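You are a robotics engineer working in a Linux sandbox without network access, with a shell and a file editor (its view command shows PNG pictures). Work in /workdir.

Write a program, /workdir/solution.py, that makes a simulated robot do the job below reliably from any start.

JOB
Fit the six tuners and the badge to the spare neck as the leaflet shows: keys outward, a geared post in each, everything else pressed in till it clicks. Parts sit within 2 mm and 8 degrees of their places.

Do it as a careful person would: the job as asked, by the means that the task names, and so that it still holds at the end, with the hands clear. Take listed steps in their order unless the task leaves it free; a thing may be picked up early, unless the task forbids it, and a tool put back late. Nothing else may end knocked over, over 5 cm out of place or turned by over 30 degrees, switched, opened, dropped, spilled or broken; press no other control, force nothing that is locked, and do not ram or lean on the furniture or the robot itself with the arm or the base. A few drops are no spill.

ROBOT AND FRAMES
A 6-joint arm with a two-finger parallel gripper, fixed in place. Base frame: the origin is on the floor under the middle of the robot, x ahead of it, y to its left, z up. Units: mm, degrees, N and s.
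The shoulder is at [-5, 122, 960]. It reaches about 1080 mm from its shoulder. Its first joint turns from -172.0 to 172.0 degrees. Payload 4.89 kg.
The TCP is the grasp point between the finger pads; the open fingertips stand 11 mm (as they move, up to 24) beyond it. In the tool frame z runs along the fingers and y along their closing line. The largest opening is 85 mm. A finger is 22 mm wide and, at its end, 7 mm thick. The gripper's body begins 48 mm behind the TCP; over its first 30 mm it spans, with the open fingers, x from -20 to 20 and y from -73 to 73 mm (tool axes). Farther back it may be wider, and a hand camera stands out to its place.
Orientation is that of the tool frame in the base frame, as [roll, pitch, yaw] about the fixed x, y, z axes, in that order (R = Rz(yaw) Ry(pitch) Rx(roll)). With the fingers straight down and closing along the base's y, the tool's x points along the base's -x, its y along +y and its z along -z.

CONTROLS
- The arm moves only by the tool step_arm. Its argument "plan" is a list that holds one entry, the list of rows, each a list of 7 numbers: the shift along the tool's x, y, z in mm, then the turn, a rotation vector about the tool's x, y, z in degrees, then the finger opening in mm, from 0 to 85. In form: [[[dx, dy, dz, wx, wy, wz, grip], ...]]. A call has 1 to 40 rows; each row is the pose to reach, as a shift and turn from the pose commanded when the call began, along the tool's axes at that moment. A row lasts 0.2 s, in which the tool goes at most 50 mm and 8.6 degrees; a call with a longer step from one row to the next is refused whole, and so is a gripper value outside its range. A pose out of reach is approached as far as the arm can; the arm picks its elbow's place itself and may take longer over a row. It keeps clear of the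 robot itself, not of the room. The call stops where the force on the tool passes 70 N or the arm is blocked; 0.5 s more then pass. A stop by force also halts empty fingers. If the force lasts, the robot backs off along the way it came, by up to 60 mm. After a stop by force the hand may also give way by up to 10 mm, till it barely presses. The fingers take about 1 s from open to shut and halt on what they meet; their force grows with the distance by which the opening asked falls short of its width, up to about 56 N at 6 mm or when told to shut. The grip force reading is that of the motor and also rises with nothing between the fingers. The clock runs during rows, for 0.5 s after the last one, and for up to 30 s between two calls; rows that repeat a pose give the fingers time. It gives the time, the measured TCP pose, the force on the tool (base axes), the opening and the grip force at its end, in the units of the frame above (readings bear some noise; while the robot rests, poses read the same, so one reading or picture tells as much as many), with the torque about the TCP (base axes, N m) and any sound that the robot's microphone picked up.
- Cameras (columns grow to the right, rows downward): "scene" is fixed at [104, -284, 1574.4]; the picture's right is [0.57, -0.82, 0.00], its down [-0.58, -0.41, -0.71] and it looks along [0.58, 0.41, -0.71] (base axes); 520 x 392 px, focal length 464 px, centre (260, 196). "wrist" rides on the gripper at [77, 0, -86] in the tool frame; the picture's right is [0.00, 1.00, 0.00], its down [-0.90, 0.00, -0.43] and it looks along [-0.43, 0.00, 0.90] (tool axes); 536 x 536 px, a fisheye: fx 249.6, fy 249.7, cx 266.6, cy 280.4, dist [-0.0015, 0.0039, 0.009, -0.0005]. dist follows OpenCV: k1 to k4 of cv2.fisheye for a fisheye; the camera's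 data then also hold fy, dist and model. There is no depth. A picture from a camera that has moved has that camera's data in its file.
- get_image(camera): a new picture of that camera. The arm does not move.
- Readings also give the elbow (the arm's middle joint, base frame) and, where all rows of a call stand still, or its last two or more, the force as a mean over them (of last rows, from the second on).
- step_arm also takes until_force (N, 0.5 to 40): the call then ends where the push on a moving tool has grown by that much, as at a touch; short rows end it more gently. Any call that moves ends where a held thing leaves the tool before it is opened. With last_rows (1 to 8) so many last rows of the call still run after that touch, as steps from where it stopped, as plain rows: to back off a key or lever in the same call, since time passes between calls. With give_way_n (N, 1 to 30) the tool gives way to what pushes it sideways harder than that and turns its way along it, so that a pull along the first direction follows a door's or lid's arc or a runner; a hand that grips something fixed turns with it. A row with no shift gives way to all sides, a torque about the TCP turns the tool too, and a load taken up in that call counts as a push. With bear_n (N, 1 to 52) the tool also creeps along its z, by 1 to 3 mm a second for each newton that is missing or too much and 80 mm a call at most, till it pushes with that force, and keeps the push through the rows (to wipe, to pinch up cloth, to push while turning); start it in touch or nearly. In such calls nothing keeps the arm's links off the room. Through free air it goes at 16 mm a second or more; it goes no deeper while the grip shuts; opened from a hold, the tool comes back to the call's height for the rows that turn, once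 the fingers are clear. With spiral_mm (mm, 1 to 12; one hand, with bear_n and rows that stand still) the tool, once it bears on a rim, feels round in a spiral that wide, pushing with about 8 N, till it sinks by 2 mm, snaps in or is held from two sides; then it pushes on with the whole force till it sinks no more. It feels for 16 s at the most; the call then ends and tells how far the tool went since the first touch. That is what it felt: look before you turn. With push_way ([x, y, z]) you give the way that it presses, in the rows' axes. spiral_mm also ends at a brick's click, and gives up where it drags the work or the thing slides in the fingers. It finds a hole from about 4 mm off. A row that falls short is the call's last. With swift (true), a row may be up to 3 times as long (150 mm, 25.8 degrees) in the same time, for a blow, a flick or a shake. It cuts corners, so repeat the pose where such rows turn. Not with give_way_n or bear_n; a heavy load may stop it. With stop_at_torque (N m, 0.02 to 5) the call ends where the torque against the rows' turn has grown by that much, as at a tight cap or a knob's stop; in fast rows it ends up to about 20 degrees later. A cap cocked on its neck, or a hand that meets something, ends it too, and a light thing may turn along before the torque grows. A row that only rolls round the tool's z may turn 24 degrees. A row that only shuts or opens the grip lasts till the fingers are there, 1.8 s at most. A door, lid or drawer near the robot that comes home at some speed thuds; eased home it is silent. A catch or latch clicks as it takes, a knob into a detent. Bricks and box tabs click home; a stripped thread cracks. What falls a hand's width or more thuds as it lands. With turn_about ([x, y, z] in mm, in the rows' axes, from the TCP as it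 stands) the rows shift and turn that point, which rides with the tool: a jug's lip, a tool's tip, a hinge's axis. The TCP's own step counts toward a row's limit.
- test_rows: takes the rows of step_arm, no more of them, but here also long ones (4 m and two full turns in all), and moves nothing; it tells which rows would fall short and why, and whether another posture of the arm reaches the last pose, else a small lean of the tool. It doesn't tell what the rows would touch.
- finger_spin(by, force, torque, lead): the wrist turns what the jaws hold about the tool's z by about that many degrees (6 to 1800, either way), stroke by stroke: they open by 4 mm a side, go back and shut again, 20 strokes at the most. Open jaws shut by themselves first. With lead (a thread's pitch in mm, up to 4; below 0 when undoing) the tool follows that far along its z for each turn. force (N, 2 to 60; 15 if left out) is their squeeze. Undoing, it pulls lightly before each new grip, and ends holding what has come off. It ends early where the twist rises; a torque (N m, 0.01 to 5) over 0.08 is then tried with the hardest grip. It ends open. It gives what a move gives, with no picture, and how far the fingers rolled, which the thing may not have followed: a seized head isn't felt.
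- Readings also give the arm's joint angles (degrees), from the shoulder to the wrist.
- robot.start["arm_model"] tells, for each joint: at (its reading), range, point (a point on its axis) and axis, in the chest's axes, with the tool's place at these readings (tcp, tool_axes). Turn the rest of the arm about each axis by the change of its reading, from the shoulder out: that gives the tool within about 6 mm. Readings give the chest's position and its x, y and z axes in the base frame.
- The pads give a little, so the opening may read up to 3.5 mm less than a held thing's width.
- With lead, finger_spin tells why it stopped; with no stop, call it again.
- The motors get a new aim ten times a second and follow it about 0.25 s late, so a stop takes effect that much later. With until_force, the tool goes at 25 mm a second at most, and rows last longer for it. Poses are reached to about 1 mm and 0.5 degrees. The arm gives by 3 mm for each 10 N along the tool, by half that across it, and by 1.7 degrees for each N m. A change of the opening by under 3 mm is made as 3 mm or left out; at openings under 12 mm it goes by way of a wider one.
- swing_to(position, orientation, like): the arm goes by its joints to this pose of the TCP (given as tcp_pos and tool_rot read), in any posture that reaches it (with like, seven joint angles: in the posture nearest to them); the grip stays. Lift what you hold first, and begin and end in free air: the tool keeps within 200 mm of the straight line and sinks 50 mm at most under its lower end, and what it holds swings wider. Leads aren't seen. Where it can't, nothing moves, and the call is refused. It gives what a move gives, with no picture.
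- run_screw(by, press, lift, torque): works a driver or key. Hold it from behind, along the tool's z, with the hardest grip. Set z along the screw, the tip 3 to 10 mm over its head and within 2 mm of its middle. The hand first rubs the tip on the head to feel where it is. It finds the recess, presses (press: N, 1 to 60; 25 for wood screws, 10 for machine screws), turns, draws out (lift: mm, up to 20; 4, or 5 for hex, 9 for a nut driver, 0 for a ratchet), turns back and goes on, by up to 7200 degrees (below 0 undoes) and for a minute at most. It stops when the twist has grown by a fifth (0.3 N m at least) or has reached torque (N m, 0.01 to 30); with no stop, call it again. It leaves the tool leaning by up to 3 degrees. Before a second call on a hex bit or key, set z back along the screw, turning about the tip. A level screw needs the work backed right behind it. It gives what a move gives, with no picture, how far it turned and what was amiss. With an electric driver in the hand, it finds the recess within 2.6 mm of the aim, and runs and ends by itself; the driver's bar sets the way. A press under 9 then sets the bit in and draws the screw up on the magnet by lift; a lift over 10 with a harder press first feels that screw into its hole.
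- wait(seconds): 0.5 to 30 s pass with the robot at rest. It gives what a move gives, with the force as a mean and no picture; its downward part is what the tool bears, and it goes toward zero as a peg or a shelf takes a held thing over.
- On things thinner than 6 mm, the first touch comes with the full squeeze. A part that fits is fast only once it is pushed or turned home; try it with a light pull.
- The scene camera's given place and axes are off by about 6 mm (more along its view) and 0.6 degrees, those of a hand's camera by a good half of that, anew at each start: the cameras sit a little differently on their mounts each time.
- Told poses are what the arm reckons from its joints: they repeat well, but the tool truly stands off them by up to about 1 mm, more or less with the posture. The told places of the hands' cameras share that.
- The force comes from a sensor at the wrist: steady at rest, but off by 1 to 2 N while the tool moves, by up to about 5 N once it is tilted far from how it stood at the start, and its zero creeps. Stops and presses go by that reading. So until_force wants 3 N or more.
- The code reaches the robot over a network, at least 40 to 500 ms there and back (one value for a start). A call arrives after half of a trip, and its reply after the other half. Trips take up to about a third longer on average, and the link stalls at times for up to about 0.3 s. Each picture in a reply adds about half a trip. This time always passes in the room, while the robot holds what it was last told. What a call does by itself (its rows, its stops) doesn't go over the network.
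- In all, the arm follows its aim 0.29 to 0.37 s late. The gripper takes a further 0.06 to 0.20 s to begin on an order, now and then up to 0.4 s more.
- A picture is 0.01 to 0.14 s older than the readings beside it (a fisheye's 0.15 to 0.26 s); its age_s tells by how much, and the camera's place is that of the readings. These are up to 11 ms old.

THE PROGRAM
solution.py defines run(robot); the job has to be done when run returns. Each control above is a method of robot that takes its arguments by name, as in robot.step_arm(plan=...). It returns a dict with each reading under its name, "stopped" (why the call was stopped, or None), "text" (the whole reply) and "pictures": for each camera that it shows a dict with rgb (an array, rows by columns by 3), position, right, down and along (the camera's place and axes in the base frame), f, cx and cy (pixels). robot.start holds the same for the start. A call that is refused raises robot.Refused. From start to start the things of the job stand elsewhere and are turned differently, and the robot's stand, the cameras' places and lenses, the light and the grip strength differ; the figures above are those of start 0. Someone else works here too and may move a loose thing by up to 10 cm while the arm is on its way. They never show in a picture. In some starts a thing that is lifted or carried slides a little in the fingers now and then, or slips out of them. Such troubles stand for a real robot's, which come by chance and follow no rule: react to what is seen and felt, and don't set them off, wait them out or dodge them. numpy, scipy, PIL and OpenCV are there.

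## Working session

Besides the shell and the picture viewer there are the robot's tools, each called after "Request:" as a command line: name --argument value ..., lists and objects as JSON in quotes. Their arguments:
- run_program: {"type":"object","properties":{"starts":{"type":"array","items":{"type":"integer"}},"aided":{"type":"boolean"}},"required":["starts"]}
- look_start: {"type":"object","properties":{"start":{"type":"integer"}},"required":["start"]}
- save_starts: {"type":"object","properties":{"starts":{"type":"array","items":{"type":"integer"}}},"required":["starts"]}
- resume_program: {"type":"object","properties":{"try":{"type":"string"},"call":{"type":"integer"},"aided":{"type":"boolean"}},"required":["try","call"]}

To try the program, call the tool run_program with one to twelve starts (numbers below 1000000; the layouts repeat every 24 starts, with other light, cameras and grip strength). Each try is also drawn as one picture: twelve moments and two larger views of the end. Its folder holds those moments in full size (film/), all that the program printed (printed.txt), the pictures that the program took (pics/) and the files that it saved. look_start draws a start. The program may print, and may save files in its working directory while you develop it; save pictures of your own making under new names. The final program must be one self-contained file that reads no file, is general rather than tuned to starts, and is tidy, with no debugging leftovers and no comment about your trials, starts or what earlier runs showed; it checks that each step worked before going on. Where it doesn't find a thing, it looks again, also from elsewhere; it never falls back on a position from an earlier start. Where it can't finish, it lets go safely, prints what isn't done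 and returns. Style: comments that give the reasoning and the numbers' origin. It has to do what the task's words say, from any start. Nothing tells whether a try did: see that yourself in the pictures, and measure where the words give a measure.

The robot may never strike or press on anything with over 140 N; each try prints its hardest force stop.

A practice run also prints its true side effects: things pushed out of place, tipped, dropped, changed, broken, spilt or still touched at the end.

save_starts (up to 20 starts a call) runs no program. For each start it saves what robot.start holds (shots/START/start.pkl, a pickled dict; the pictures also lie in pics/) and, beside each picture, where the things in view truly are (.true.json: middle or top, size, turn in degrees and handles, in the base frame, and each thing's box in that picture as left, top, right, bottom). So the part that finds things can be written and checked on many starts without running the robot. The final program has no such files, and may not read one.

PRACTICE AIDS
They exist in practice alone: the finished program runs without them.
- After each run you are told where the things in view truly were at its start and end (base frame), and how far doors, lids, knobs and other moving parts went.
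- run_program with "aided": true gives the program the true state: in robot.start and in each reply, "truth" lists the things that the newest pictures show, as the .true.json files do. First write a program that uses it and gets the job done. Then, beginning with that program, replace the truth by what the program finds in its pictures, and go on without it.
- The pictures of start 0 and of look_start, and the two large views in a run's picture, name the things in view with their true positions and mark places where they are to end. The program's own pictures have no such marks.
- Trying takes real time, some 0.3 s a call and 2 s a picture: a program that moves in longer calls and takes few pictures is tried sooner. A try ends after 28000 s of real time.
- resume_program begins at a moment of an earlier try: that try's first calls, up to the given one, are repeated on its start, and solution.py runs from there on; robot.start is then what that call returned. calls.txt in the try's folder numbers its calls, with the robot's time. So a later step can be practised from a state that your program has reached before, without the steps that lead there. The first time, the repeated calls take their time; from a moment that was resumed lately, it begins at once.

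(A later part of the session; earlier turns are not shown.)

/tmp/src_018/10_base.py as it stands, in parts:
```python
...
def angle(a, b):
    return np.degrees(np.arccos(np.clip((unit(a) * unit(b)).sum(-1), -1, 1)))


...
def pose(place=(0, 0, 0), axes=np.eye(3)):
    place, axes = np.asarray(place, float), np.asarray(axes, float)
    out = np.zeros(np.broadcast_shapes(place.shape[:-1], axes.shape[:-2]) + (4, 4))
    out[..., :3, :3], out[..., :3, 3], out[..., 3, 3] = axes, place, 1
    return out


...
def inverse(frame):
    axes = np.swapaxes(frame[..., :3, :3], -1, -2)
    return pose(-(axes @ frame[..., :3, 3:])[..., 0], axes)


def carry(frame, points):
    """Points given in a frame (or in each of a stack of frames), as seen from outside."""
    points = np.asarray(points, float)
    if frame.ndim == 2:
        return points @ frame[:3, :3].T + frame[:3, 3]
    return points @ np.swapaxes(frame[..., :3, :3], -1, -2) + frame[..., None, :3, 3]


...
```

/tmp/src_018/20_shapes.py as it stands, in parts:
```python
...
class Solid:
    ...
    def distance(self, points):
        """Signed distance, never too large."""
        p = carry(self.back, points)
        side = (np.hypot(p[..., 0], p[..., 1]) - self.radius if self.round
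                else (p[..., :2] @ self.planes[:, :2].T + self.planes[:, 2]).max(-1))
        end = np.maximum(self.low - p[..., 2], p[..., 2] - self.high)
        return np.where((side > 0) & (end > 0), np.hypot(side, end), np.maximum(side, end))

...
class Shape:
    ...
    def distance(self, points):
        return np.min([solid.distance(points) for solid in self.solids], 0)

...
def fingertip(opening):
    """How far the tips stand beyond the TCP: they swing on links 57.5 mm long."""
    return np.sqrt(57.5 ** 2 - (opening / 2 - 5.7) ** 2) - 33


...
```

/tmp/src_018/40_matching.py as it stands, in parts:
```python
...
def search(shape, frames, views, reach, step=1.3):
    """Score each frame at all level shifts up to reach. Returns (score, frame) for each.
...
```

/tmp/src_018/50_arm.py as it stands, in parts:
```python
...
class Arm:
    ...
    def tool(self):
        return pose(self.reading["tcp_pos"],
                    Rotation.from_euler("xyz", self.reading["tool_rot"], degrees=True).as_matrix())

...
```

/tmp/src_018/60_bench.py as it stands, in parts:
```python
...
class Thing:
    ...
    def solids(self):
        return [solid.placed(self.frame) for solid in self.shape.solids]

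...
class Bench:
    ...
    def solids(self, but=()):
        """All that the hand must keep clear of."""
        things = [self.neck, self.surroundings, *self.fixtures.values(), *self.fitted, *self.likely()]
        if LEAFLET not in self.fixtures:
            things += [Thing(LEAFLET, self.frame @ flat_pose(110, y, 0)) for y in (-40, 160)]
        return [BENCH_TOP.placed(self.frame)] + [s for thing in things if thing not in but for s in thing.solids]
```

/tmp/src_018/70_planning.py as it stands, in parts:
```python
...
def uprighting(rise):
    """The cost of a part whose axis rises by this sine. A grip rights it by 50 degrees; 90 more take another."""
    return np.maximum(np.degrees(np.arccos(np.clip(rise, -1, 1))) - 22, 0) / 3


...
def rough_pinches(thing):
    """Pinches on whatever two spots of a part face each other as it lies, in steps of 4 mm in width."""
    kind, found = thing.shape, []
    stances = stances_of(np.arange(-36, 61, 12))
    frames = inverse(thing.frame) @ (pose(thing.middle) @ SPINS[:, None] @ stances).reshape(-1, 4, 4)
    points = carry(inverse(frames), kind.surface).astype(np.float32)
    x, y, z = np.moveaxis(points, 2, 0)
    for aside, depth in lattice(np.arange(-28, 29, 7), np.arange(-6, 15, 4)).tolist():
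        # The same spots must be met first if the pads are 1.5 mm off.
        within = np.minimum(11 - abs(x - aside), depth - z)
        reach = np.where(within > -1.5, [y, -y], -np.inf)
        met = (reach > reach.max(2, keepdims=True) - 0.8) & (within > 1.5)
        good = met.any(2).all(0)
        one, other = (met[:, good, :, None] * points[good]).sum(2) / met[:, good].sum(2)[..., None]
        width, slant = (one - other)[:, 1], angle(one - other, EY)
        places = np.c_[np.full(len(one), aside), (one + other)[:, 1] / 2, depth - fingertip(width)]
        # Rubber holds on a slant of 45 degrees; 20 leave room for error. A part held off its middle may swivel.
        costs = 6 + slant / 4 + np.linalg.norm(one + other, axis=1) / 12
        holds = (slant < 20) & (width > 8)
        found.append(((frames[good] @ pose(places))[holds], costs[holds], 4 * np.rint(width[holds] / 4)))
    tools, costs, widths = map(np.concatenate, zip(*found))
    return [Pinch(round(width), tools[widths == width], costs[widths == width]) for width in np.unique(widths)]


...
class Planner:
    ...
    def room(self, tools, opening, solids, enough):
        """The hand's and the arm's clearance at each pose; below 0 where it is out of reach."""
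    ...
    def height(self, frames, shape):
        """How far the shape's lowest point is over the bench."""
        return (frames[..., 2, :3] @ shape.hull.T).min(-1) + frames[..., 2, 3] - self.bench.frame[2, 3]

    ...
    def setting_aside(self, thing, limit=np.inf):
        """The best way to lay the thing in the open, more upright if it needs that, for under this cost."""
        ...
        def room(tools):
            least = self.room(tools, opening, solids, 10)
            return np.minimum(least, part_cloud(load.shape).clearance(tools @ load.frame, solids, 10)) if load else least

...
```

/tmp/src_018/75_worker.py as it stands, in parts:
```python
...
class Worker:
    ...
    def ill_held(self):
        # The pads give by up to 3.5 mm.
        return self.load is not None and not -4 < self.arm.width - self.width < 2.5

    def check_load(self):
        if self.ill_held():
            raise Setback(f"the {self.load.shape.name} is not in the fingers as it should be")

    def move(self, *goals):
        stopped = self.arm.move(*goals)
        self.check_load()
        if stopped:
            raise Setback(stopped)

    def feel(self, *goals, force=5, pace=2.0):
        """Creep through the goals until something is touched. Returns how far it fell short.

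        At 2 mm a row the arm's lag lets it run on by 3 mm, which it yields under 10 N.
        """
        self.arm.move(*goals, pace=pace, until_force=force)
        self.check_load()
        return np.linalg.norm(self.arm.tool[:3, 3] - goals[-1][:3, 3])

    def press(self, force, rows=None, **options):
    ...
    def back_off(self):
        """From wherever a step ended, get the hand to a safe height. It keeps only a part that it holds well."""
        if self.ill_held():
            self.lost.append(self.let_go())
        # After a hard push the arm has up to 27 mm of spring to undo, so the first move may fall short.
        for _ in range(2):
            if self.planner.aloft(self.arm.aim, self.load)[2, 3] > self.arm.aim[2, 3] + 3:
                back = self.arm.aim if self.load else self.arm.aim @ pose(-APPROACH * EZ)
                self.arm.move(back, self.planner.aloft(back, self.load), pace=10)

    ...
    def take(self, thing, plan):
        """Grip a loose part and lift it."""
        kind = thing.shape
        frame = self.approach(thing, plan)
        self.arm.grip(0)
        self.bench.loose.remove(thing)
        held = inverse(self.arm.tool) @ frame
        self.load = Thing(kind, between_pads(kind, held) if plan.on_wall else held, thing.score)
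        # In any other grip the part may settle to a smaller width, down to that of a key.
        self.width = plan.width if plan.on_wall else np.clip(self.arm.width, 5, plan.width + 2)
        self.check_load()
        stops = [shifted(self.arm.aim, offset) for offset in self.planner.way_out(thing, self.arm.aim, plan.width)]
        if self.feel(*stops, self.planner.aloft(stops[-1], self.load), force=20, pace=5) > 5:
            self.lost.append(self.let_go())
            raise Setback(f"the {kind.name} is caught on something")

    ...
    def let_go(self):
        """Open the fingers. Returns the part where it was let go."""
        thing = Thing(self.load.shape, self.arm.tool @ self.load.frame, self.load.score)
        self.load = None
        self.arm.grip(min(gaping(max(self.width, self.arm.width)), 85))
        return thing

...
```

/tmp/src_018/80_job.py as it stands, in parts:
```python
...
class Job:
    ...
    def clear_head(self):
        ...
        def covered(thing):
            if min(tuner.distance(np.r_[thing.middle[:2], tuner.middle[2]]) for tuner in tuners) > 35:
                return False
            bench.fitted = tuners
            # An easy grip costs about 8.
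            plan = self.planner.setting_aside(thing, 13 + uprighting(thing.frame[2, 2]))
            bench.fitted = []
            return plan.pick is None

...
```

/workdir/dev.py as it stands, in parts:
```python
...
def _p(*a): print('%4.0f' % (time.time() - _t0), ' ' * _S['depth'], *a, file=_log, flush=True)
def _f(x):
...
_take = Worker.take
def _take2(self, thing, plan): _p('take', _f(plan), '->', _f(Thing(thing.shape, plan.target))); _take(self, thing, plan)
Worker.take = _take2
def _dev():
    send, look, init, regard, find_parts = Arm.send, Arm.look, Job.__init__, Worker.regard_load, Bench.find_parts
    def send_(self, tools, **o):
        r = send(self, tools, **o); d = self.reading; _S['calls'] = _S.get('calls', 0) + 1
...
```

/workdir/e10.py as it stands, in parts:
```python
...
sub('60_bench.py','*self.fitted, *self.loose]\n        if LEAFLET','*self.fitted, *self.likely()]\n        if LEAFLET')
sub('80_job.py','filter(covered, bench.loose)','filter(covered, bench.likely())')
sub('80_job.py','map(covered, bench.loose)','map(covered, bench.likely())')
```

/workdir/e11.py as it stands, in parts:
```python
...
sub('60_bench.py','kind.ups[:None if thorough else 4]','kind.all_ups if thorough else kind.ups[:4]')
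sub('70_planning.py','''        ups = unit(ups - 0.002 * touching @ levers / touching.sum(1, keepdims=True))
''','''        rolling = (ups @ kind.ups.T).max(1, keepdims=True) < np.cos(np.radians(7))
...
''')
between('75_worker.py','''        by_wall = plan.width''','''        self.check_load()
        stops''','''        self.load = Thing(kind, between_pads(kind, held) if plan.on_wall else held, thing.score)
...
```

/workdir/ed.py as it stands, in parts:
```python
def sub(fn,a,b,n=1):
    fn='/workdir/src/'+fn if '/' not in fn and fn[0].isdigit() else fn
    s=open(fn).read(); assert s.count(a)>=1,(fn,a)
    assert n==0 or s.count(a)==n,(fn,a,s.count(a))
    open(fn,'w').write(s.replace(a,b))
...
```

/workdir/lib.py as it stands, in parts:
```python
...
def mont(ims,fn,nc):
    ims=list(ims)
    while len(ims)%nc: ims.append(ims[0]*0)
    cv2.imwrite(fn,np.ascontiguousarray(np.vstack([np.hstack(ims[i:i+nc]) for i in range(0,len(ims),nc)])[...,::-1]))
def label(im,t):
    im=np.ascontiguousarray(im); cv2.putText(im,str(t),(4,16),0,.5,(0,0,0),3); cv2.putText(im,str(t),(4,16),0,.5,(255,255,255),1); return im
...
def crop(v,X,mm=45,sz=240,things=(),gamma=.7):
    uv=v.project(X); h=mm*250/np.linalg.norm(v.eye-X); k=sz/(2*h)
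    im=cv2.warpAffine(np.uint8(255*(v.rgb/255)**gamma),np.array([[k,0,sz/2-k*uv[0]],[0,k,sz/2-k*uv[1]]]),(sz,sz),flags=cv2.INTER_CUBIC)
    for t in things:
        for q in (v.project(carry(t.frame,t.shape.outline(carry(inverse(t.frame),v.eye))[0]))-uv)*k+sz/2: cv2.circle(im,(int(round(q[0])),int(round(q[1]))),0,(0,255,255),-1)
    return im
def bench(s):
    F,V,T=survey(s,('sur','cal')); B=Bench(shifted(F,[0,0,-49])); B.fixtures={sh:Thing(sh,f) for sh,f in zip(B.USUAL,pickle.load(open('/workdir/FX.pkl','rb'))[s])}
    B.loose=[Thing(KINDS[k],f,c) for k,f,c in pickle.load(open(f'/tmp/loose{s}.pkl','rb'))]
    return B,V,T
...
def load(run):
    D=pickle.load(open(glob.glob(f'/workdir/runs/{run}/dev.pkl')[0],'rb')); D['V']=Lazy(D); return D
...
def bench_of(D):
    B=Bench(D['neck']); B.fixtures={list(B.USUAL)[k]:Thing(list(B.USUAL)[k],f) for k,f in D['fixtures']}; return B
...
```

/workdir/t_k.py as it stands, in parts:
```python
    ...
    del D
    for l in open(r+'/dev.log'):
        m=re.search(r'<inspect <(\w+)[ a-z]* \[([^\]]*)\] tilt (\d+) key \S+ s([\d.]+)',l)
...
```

View /workdir/v/a.png

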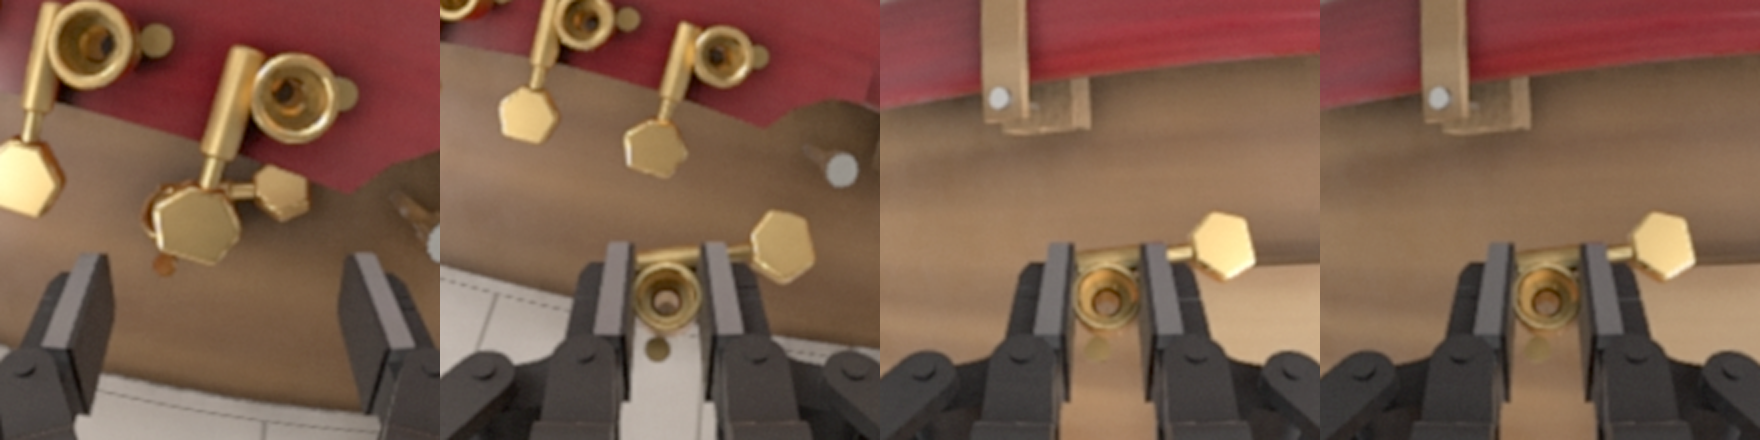

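```bash
cd /workdir; for d in runs/01[2-9]_start*; do [ -f $d/dev.log ] && { n=$(grep -c "take" $d/dev.log); echo "$d takes $n inj $(grep -c INJECTED $d/dev.log) $(grep -c 'left the tool' $d/dev.log)"; }; done; grep -H -B3 -A3 "left the tool" runs/01[2-9]_start*/dev.log | grep -v INJ | grep "take\|left the tool\|lastlook" | cut -c6-230 | sed 's/  */ /g; s/\/dev.log//' | head -70
```

```text
runs/012_start1 takes 0 inj 0 0
runs/012_start2 takes 0 inj 0 1
runs/012_start3 takes 0 inj 0 2
runs/012_start4 takes 0 inj 0 0
runs/013_start1 takes 0 inj 0 0
runs/013_start4 takes 0 inj 0 0
runs/014_start1 takes 21 inj 0 0
runs/014_start3 takes 21 inj 0 1
runs/014_start4 takes 24 inj 0 0
runs/014_start5 takes 28 inj 0 3
runs/014_start6 takes 23 inj 0 0
runs/014_start7 takes 21 inj 0 0
runs/015_start26 takes 12 inj 3 0
runs/015_start32 takes 25 inj 15 0
runs/015_start34 takes 17 inj 8 1
runs/015_start37 takes 9 inj 3 0
runs/017_start56 takes 28 inj 0 2
runs/017_start57 takes 0 inj 0 0
runs/017_start58 takes 7 inj 0 0
runs/017_start59 takes 19 inj 0 0
runs/017_start60 takes 0 inj 0 0
runs/017_start61 takes 21 inj 0 0
runs/019_start80 takes 21 inj 0 0
runs/019_start81 takes 20 inj 0 0
runs/019_start82 takes 21 inj 0 0
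runs/019_start84 takes 24 inj 0 1
runs/019_start90 takes 22 inj 0 0
runs/019_start91 takes 6 inj 0 1
012_start2- 227 lastlook pic45 s0.60 moved [ 0.1 0.6 -0. ] [ 0. -0. -0.6]
012_start2: 233 send#112 t204.4 {'until_force': 20} @[-146. 415.8 108.1] off [ 0.2 0. -5.8] tilt 48 F [-0.9, -0.2, 2.4] w 0.0 [] the held thing left the tool; the commanded p
012_start3- 322 lastlook pic59 s0.61 moved [0.1 0.4 0. ] [-0. -0. 0.3]
012_start3: 327 send#172 t334.7 {'until_force': 20} @[-234.4 197.8 85.1] off [ -0.3 -0.2 -35. ] tilt 20 F [0.1, 0.6, -0.7] w 0.0 [] the held thing left the tool; the commanded p
012_start3- 396 lastlook pic74 s0.54 moved [-0.4 0. -0. ] [-0. -0. 0.4]
012_start3: 401 send#224 t423.9 {'until_force': 20} @[-58. 281.5 82.8] off [ 0.1 0.2 -32.7] tilt 18 F [0.0, 0.6, -0.7] w 0.0 [] the held thing left the tool; the commanded p
014_start3-1268 take <plan 6.6 w22 tilt 0> -> <badge [ 0. -83.1 50. ] tilt 0 key 90 s0.00>
014_start3-1275 lastlook pic146 s0.36 moved [ 0.2 -0.3 0. ] [ 0. 0. -0.]
014_start3:1282 send#511 t1251.3 {'until_force': 20} @[-147.3 -130.7 78.1] off [ 0.1 0.2 -34. ] tilt 0 F [0.1, 0.9, -0.1] w 0.0 [] the held thing left the tool; the commanded p
014_start5- 217 take <plan 8.2 w18 tilt 46> -> <treble tuner [ 38.9 -47.5 51.5] tilt 0 key 0 s0.00>
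014_start5- 224 lastlook pic39 s0.51 moved [-0.4 0.5 -0. ] [ 0. -0. 1.9]
014_start5: 231 send#85 t166.9 {'until_force': 20} @[-104.2 -72.9 87.7] off [ -0.1 0.2 -27. ] tilt 46 F [1.2, -0.2, -2.2] w 0.0 [] the held thing left the tool; the commanded p
014_start5- 640 take <plan 56.6 w18 tilt 10> -> <treble tuner [-185. 510. 10.5] tilt 169 key 41 s0.00>
014_start5- 650 lastlook pic75 s0.63 moved [-0.2 0.4 0. ] [-0. -0. -0.2]
014_start5: 661 send#236 t619.7 {'until_force': 20} @[-163.7 509.4 90.6] off [ -0.5 0.5 -20.5] tilt 10 F [-1.0, 0.4, -0.1] w 0.0 [] the held thing left the tool; the commanded p
014_start5- 702 take <plan 11.1 w18 tilt 38> -> <treble tuner [38.9 40.7 51.5] tilt 0 key 0 s0.00>
014_start5- 710 lastlook pic87 s0.63 moved [-0.1 0.1 -0. ] [-0. -0. 0.3]
014_start5: 718 send#270 t691.2 {'until_force': 20} @[-137.8 471.4 86. ] off [ -0.3 -0.2 -31.1] tilt 38 F [-1.3, 0.1, -0.5] w 0.0 [] the held thing left the tool; the commanded p
015_start34- 530 take <plan 39.3 w18 tilt 51> -> <treble tuner [-178.5 381. 20.2] tilt 88 key -0 s0.00>
015_start34- 544 lastlook pic70 s0.25 moved [ 2.8 -0.3 0. ] [ 0. 0. -0.6]
015_start34: 558 send#195 t510.7 {'until_force': 20} @[-155.7 90.6 110.4] off [-0.4 -0.1 0.9] tilt 51 F [-1.2, 1.0, -1.2] w 0.0 [] the held thing left the tool; the commanded p
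017_start56-1048 take <plan 9.5 w18 tilt 37> -> <bass tuner [-38.9 -3.3 51.5] tilt 0 key 180 s0.00>
017_start56-1059 lastlook pic116 s0.44 moved [-0.3 -0.1 -0. ] [ 0. -0. -0.1]
017_start56:1065 send#387 t1040.4 {'until_force': 20} @[-152.2 427.4 87.1] off [ -0.2 -0.1 -27.7] tilt 38 F [0.5, 1.0, -0.9] w 0.0 [] the held thing left the tool; the commanded p
017_start56-1437 take <plan 6.6 w13 tilt 0> -> <post [ 22. -44. 51.7] tilt 0 key 165 s0.00>
017_start56-1446 lastlook pic172 s0.62 moved [ 0.4 0. -0. ] [-0. -0. -0.1]
017_start56:1458 send#553 t1458.0 {} @[ 21.7 -52.4 142.1] off [-6.2 -6.2 0.8] tilt 0 F [-1.3, 0.7, -0.8] w 0.0 [] the held thing left the tool; the commanded p
019_start84- 619 take <plan 6.6 w18 tilt 22> -> <bass tuner [-38.9 -3.3 51.5] tilt 0 key 180 s0.00>
019_start84- 629 lastlook pic67 s0.56 moved [ 0.1 0.1 -0. ] [-0. -0. -0.9]
019_start84: 641 send#223 t580.6 {} @[-36.8 142.1 117.2] off [ 84. 106.5 -0.7] tilt 6 F [-0.1, -0.4, -0.9] w 0.0 [] the held thing left the tool; the commanded p
019_start91- 389 take <plan 27.7 w52 tilt 12> -> <bass tuner [-132.2 445.8 15.4] tilt 21 key -58 s0.00>
019_start91- 400 lastlook pic52 s0.32 moved [-0.1 0.2 -0. ] [0. 0. 0.4]
019_start91: 422 send#148 t353.2 {} @[-146.7 439.5 113.7] off [-0.4 -0.4 0.2] tilt 38 F [2.7, -0.2, -1.6] w 0.0 [] the held thing left the tool; the commanded p
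```

```bash
cd /workdir; sed -n 74,90p runs/019_start90/calls.txt; cat > solution.py <<'E'
import pickle, numpy as np
def run(robot):
    s=robot.start
    print(s['text'][:1500])
    r=robot.get_image(camera='wrist')
    print([(t['name'],t['centre'],t.get('tilt')) for t in r.get('truth',[]) if 'treble' in t['name']])
    pickle.dump(r['pictures']['wrist']['rgb'],open('x.pkl','wb'))
E
```

```text
74 129.1 s get_image
75 146.6 s step_arm
76 150.4 s step_arm
77 153.1 s step_arm
78 153.2 s get_image
79 157.4 s step_arm
80 159.1 s step_arm
81 164.0 s step_arm
82 165.5 s step_arm
83 169.3 s step_arm
84 171.4 s step_arm
85 171.5 s get_image
86 176.3 s step_arm
87 178.8 s step_arm
88 178.9 s get_image
89 182.9 s step_arm
90 183.0 s get_image
```

Request:
resume_program --try "019_start90" --call 80 --aided true

```text
start 90: the program ran to its end; ended at 159 s after 1 calls; force stops 0; side effects: tn treble3 is still touched; picture: runs/022_start90/film.png
truly, at the start (base frame, mm): geared post middle [743.0, -356.0, 762.0], turned 40.0 degrees; geared post middle [481.0, -223.0, 762.0], turned 68.0 degrees; geared post middle [559.0, -293.0, 762.0], turned 135.0 degrees; geared post middle [771.0, -321.0, 762.0], turned 128.0 degrees; geared post middle [520.0, -542.0, 762.0], turned 42.0 degrees; geared post middle [701.0, -335.0, 762.0], turned -130.0 degrees; treble tuner middle [817.0, -59.0, 752.0], turned -22.0 degrees; treble tuner middle [537.0, -98.0, 750.0], turned 53.0 degrees; treble tuner middle [791.0, -228.0, 750.0], turned -145.0 degrees; bass tuner middle [704.0, -151.0, 750.0], turned -35.0 degrees; bass tuner middle [668.0, 88.0, 752.0], turned 130.0 degrees; bass tuner middle [610.0, -214.0, 750.0], turned -45.0 degrees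; tuner cap middle [407.0, -304.0, 763.0], turned -135.0 degrees; tuner cap middle [437.0, -334.0, 763.0], turned -135.0 degrees; tuner cap middle [468.0, -364.0, 763.0], turned -135.0 degrees; tuner cap middle [498.0, -395.0, 763.0], turned -135.0 degrees
truly, at the end (base frame, mm): geared post middle [743.0, -356.0, 762.0], turned 40.0 degrees; geared post middle [481.0, -223.0, 762.0], turned 68.0 degrees; geared post middle [559.0, -293.0, 762.0], turned 135.0 degrees; geared post middle [771.0, -321.0, 762.0], turned 128.0 degrees; geared post middle [520.0, -542.0, 762.0], turned 42.0 degrees; geared post middle [701.0, -335.0, 762.0], turned -130.0 degrees; treble tuner middle [817.0, -59.0, 752.0], turned -22.0 degrees; treble tuner middle [537.0, -98.0, 750.0], turned 53.0 degrees; treble tuner middle [788.0, -234.0, 759.0], turned -163.0 degrees; bass tuner middle [704.0, -151.0, 750.0], turned -35.0 degrees; bass tuner middle [668.0, 88.0, 752.0], turned 130.0 degrees; bass tuner middle [610.0, -214.0, 750.0], turned -45.0 degrees; tuner cap middle [407.0, -304.0, 763.0], turned -135.0 degrees; tuner cap middle [437.0, -334.0, 763.0], turned -135.0 degrees; tuner cap middle [468.0, -364.0, 763.0], turned -135.0 degrees; tuner cap middle [498.0, -395.0, 763.0], turned -135.0 degrees
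time_s: 159.1
tcp_pos: [792.4, -245.0, 778.7]
tool_rot: [-179.5, -11.8, 134.7]
force: [-1.3, -3.1, 15.2]
mean force: [-0.86, -1.7, 10.8]
moment: [-0.2, 0.21, 0.01]
grip_width: 9.6
gripper_force: 47.6
joint angles: [-29.4, 56.0, 0.0, 58.5, 103.0, 87.2, 15.6]
elbow: [369.8, -166.9, 1197.9]
joints allow a turn about the tool's z of: [160.0, -190.0]
chest position: [-0.3, 0.0, 959.9]
chest axes: [[1.0, 0.0, 0.0004], [0.0, 1.0, -0.0001], [-0.0004, 0.0001, 1.0]]
[('treble tuner', [817.0, -59.0, 752.0], 47), ('treble tuner', [537.0, -98.0, 750.0], 21), ('treble tuner', [788.0, -234.0, 759.0], 52)]
```

Request:
resume_program --try "019_start90" --call 81 --aided true

```text
start 90: the program ran to its end; ended at 164 s after 1 calls; force stops 0; side effects: tn treble3 is still touched; picture: runs/023_start90/film.png
truly, at the start (base frame, mm): geared post middle [743.0, -356.0, 762.0], turned 40.0 degrees; geared post middle [481.0, -223.0, 762.0], turned 68.0 degrees; geared post middle [559.0, -293.0, 762.0], turned 135.0 degrees; geared post middle [771.0, -321.0, 762.0], turned 128.0 degrees; geared post middle [520.0, -542.0, 762.0], turned 42.0 degrees; geared post middle [701.0, -335.0, 762.0], turned -130.0 degrees; treble tuner middle [817.0, -59.0, 752.0], turned -22.0 degrees; treble tuner middle [537.0, -98.0, 750.0], turned 53.0 degrees; treble tuner middle [791.0, -228.0, 750.0], turned -145.0 degrees; bass tuner middle [704.0, -151.0, 750.0], turned -35.0 degrees; bass tuner middle [668.0, 88.0, 752.0], turned 130.0 degrees; bass tuner middle [610.0, -214.0, 750.0], turned -45.0 degrees; tuner cap middle [407.0, -304.0, 763.0], turned -135.0 degrees; tuner cap middle [437.0, -334.0, 763.0], turned -135.0 degrees; tuner cap middle [468.0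, -364.0, 763.0], turned -135.0 degrees; tuner cap middle [498.0, -395.0, 763.0], turned -135.0 degrees
truly, at the end (base frame, mm): geared post middle [743.0, -356.0, 762.0], turned 40.0 degrees; geared post middle [481.0, -223.0, 762.0], turned 68.0 degrees; geared post middle [559.0, -293.0, 762.0], turned 135.0 degrees; geared post middle [771.0, -321.0, 762.0], turned 128.0 degrees; geared post middle [520.0, -542.0, 762.0], turned 42.0 degrees; geared post middle [701.0, -335.0, 762.0], turned -130.0 degrees; treble tuner middle [817.0, -59.0, 752.0], turned -22.0 degrees; treble tuner middle [537.0, -98.0, 750.0], turned 53.0 degrees; treble tuner middle [786.0, -234.0, 830.0], turned 160.0 degrees; bass tuner middle [704.0, -151.0, 750.0], turned -35.0 degrees; bass tuner middle [668.0, 88.0, 752.0], turned 130.0 degrees; bass tuner middle [610.0, -214.0, 750.0], turned -45.0 degrees; tuner cap middle [407.0, -304.0, 763.0], turned -135.0 degrees; tuner cap middle [437.0, -334.0, 763.0], turned -135.0 degrees; tuner cap middle [468.0, -364.0, 763.0], turned -135.0 degrees; tuner cap middle [498.0, -395.0, 763.0], turned -135.0 degrees
time_s: 164.0
tcp_pos: [791.6, -243.7, 848.3]
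tool_rot: [180.0, -12.2, 134.8]
force: [0.0, 0.0, -0.7]
moment: [-0.01, 0.02, -0.01]
grip_width: 7.3
gripper_force: 48.0
joint angles: [-29.5, 51.8, 0.0, 55.6, 95.7, 86.8, 15.4]
elbow: [354.1, -158.0, 1222.9]
joints allow a turn about the tool's z of: [160.0, -190.0]
chest position: [0.1, -0.1, 959.9]
chest axes: [[1.0, 0.0, 0.0], [0.0, 1.0, 0.0], [0.0, 0.0, 1.0]]
[('treble tuner', [817.0, -59.0, 752.0], 47), ('treble tuner', [537.0, -98.0, 750.0], 21), ('treble tuner', [786.0, -234.0, 830.0], 79)]
```

```bash
cd /workdir; export OMP_NUM_THREADS=1; cat > t_m.py <<'E'
from lib import *
ims=[]
for run,pic in [('019_start80',None),('019_start82',None),('019_start84',None),('019_start90',None),('019_start91',None)]:
    D=load(run); L=open(f'runs/{run}/dev.log').read().splitlines(); B=bench_of(D)
    for n,l in enumerate(L):
        m=re.search(r'take <plan [\d.]+ w(\d+)',l)
        if not m or int(m[1]) in (18,13,22): continue
        pic=int(re.search(r'pic(\d+)',L[n+1])[1]); _,k,f0,f1=[x for x in D['last'] if x[0]==pic][0]; kind=KINDS[k]
        v=D['V'][pic]; tool=v.tool@pose(30*EZ); w=int(m[1]); tip=fingertip(w)
        P=carry(inverse(tool)@f0,kind.surface); within=np.minimum(11-abs(P[:,0]),tip-P[:,2]); ok=within>0
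        o=[]
        for s in (1,-1):
            r=np.where(ok,s*P[:,1],-99); met=r>r.max()-.8; p=P[met].mean(0); q=carry(inverse(f0)@tool,p)
            o.append(p); print('   side',s,'pt',p,'within %.1f..%.1f'%(within[met].min(),within[met].max()),'solid',np.argmin([x.distance(q) for x in kind.solids]),'n',met.sum())
        nxt=[x for x in L[n+2:n+12] if 'inspect' in x or 'bring' in x][:1]
        print(run,pic,'w',w,'slant %.0f'%angle(o[0]-o[1],EY),(o[0]-o[1]),re.sub(' +',' ',nxt[0]) if nxt else '')
        t=Thing(kind,f1); im=crop(v,t.middle,50,300,[t])
        ims.append(label(im,f'{run[-2:]} w{w}'))
mont(ims,'v/a.png',5)
E
python t_m.py
```

```text
   side 1 pt [ 6.1 11.5 21.6] within 2.2..2.8 solid 0 n 5
   side -1 pt [  5.8 -11.2  21.5] within 1.2..2.7 solid 0 n 6
019_start80 41 w 24 slant 1 [ 0.3 22.7  0.1]  332 <inspect <treble tuner [-185.9 518.5 8.5] tilt 15 key 152 s0.56>
   side 1 pt [ 2.3  9.4 21.8] within 0.4..5.2 solid 0 n 8
   side -1 pt [ 2.5 -8.4 21.8] within 1.4..4.0 solid 0 n 6
019_start82 59 w 16 slant 1 [-0.2 17.8  0.1]  571 <inspect <bass tuner [-232.6 -166.9 11.8] tilt 46 key 170 s0.58>
   side 1 pt [-1.8 29.8  7.1] within 7.8..10.3 solid 5 n 5
   side -1 pt [  1.2 -28.5  16.3] within 0.9..4.3 solid 4 n 5
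019_start84 43 w 60 slant 9 [-3.  58.3 -9.2]  366 <inspect <treble tuner [-137.6 171.7 21.9] tilt 2 key 0 s0.57>
   side 1 pt [ 9.5 28.3 14.7] within 0.0..3.1 solid 0 n 5
   side -1 pt [ 10.2 -27.2  17.8] within 0.1..1.4 solid 4 n 3
019_start84 58 w 56 slant 3 [-0.8 55.5 -3.1]  553 <inspect <bass tuner [-172.3 426.8 9.4] tilt 20 key -68 s0.60>
   side 1 pt [-7.1  4.5 22.1] within 0.2..4.6 solid 1 n 8
   side -1 pt [-6.2 -4.7 21.9] within 1.4..4.4 solid 1 n 5
019_start84 81 w 10 slant 5 [-0.8  9.2  0.2]  882 <inspect <bass tuner [-159.6 466.2 24.4] tilt 91 key 44 s0.45>
   side 1 pt [-2.6  2.8 15.6] within 0.3..10.7 solid 4 n 55
   side -1 pt [-2.6 -2.7 15.6] within 0.3..10.7 solid 4 n 55
019_start84 85 w 6 slant 0 [-0.   5.5  0. ]  956 <inspect <bass tuner [-138. 451.8 9.7] tilt 20 key -21 s0.52>
   side 1 pt [-9.5 10.2 20.1] within 1.1..2.1 solid 4 n 3
   side -1 pt [ -8.1 -11.1  22.6] within 1.6..1.9 solid 4 n 3
019_start90 37 w 20 slant 8 [-1.4 21.3 -2.5]  258 !bring Setback('the treble tuner is caught on something')
   side 1 pt [-8.  27.4 17.7] within 0.2..3.6 solid 0 n 7
   side -1 pt [ -3.2 -27.8  18.5] within 0.3..2.8 solid 4 n 5
019_start90 49 w 56 slant 5 [-4.8 55.2 -0.8]  386 <inspect <treble tuner [-156.4 434. 9. ] tilt 47 key 110 s0.60>
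   side 1 pt [ 6.4 26.5 19.5] within 0.5..2.5 solid 4 n 5
   side -1 pt [  3.8 -26.2  17.6] within 1.3..5.6 solid 0 n 6
019_start91 52 w 52 slant 3 [ 2.6 52.7  1.9]  422 !bring Setback('the bass tuner is not in the fingers as it should be')
```

View /workdir/v/a.png

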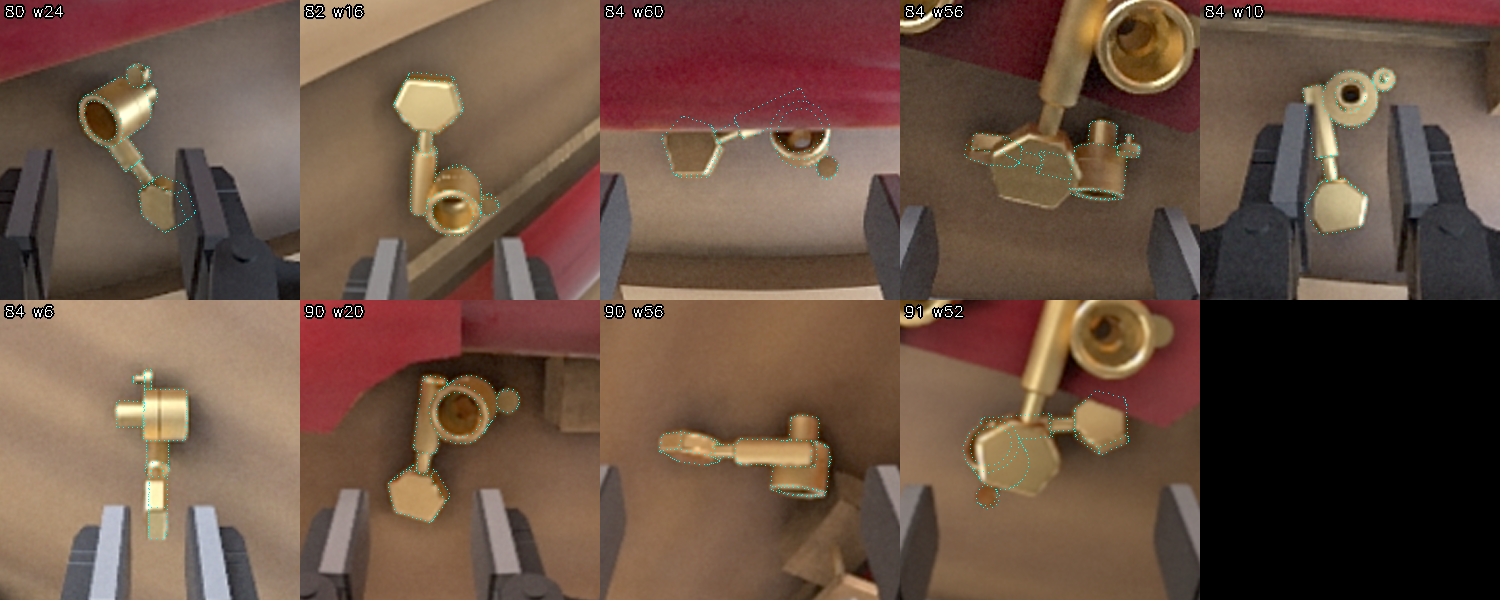

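```bash
cd /workdir; export OMP_NUM_THREADS=1 OPENBLAS_NUM_THREADS=1; cat > e12.py <<'E'
from ed import *
sub('70_planning.py','''        # Rubber holds on a slant of 45 degrees; 20 leave room for error. A part held off its middle may swivel.
        costs = 6 + slant / 4 + np.linalg.norm(one + other, axis=1) / 12
        holds = (slant < 20) & (width > 8)
''','''        # A part twists out of a shallow or slanting bite, and one held off its middle may swivel.
        bite = np.minimum((met * within).max(2).min(0)[good], 8)
        costs = 4 + 24 / bite + slant / 3 + np.linalg.norm(one + other, axis=1) / 12
        holds = (slant < 15) & (width > 8)
''')
sub('75_worker.py','''        """Creep through the goals until something is touched. Returns how far it fell short.
''','''        """Creep through the goals until something is touched. Returns how far short of the last that was.
''')
sub('75_worker.py','''        self.arm.move(*goals, pace=pace, until_force=force)
        self.check_load()
        return np.linalg.norm(self.arm.tool[:3, 3] - goals[-1][:3, 3])
''','''        stopped = self.arm.move(*goals, pace=pace, until_force=force)
        self.check_load()
        return np.linalg.norm(self.arm.tool[:3, 3] - goals[-1][:3, 3]) if stopped else 0
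''')
sub('75_worker.py','''        """From wherever a step ended, get the hand to a safe height. It keeps only a part that it holds well."""
        if self.ill_held():
            self.lost.append(self.let_go())
''','''        """From wherever a step ended, get the hand to a safe height."""
        if self.ill_held():
            # What the fingers hold in free air has only shifted, and is not to be dropped from there.
            width = np.clip(self.arm.width, 0, 85)
            if width > 4 and self.planner.room(self.arm.tool[None], width, self.bench.solids(), 12)[0] > 10:
                self.width = width
            else:
                self.lost.append(self.let_go())
''')
sub('75_worker.py','''        # In any other grip the part may settle to a smaller width, down to that of a key.
        self.width = plan.width if plan.on_wall else np.clip(self.arm.width, 5, plan.width + 2)
''','''        # The width of any other grip is known to 2 mm only; none is under 5.
        self.width = plan.width if plan.on_wall else np.clip(self.arm.width, max(plan.width - 2, 5), plan.width + 1)
''')
sub('80_job.py','''            bench.fitted = tuners
            # An easy grip costs about 8.
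            plan = self.planner.setting_aside(thing, 13 + uprighting(thing.frame[2, 2]))
''','''            # An easy grip costs about 8, and 5 more are worth the extra move.
            limit = min(self.planner.setting_aside(thing).cost, 8 + uprighting(thing.frame[2, 2])) + 5
            bench.fitted = tuners
            plan = self.planner.setting_aside(thing, limit)
''')
sub('/workdir/dev.py',"def _take2(self, thing, plan): _p('take', _f(plan), '->', _f(Thing(thing.shape, plan.target))); _take(self, thing, plan)",
"""def _take2(self, thing, plan):
    _p('take', _f(plan), '->', _f(Thing(thing.shape, plan.target)))
    try: _take(self, thing, plan)
    finally:
        if not plan.on_wall: _p('   width', self.arm.width, 'of', plan.width)""")
E
python e12.py; (nohup python t_p.py 3 8 9 10 16 20 > /tmp/p1.txt 2>&1 &); (nohup python t_p.py 12 18 19 22 23 15 > /tmp/p2.txt 2>&1 &) ; sleep 575; cat /tmp/p1.txt /tmp/p2.txt
```

```text
3 191s 239 MB
   <badge [-61.5  -9.9   6.2] tilt 0 key 90 s0.55> aside(11 w22 t20/2) rel22 h0->[-142.  445.] 0 4s
   --cleared
   <post [ 186.1 -241.2   22.6] tilt 4 key 90 s0.31> aside(55 w16 t52/56) rel2 h0->[-209.  424.] 0 39s
   <cap [ -12.3 -242.9   23.2] tilt 0 key 90 s0.52> fit(9 w22 t0/0) 17s
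8 98s 250 MB
   --cleared
   <treble [-59.6 256.1  12. ] tilt 48 key -157 s0.54> aside(33 w24 t24/21) rel19 h0->[-181.  516.] 14 7s
9 87s 253 MB
   --cleared
   <bass [-51.9 108.1   8.2] tilt 48 key -19 s0.53> aside(28 w28 t21/14) rel30 h0->[-138.  396.] 14 4s
10 87s 258 MB
   --cleared
   <bass [-61.8 269.3  12.4] tilt 47 key 166 s0.63> aside(32 w16 t42/18) rel12 h-0->[-189.  491.] 16 6s
16 93s 260 MB
   --cleared
   <bass [-60.2 299.3  12.7] tilt 49 key -93 s0.45> aside(18 w18 t16/42) rel18 h-0->[-124.  432.] 21 2s
12 201s 240 MB
   <bass [72.5 41.3 12.1] tilt 48 key -94 s0.54> aside(7 w18 t12/30) rel20 h0->[-146.  426.] 21 7s
   --cleared
   <treble [-45.9 301.6  12.3] tilt 49 key 111 s0.51> aside(33 w18 t33/46) rel34 h0->[-204.  425.] 48 4s
   <cap [-120.2 -217.8   22.8] tilt 0 key 135 s0.70> fit(9 w22 t0/0) 21s
   <cap [   8.4 -208.1   22.9] tilt 0 key 135 s0.68> fit(8 w22 t0/0) 16s
18 105s 254 MB
   --cleared
   <treble [55.6 98.3  9.5] tilt 20 key -8 s0.66> aside(34 w20 t0/2) rel19 h0->[-127.  429.] 21 8s
   <treble [-44.6 235.6  11.6] tilt 48 key 103 s0.50> aside(30 w18 t26/46) rel24 h-0->[-143.  465.] 21 3s
19 95s 254 MB
   <bass [66.2 43.4 11.8] tilt 45 key 111 s0.60> aside(8 w18 t12/30) rel20 h-0->[-128.  431.] 21 3s
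   --cleared
22 72s 254 MB
   --cleared
   <treble [-43.9 355.3  12.6] tilt 48 key 112 s0.44> aside(35 w52 t12/42) rel18 h-0->[-128.  461.] 14 3s
```

```bash
cd /workdir; sleep 100; tail -4 /tmp/p1.txt; tail -8 /tmp/p2.txt; pkill -f t_p.py; cat src/*.py dev.py > solution.py; rm -rf /tmp/src_024; cp -r src /tmp/src_024
```

```text
   <bass [-60.2 299.3  12.7] tilt 49 key -93 s0.45> aside(18 w18 t16/42) rel18 h-0->[-124.  432.] 21 2s
20 104s 263 MB
   --cleared
   <treble [-61.5 171.8  12. ] tilt 47 key 97 s0.51> aside(22 w18 t18/38) rel22 h0->[-150.  534.] 21 3s
   <treble [-43.9 355.3  12.6] tilt 48 key 112 s0.44> aside(35 w52 t12/42) rel18 h-0->[-128.  461.] 14 3s
23 101s 254 MB
   <treble [-75.9  13.7   9.5] tilt 20 key -175 s0.68> aside(18 w20 t0/2) rel18 h0->[-92. 394.] 21 2s
   --cleared
15 100s 254 MB
   --cleared
   <post [56.9 88.6  5.5] tilt 85 key -65 s0.48> aside(37 w13 t5/6) rel84 h0->[-130.  454.] 87 1s
   <post [-129.6  454.     5.7] tilt 87 key 105 s0.48> fit(19 w13 t57/30) 1s
```

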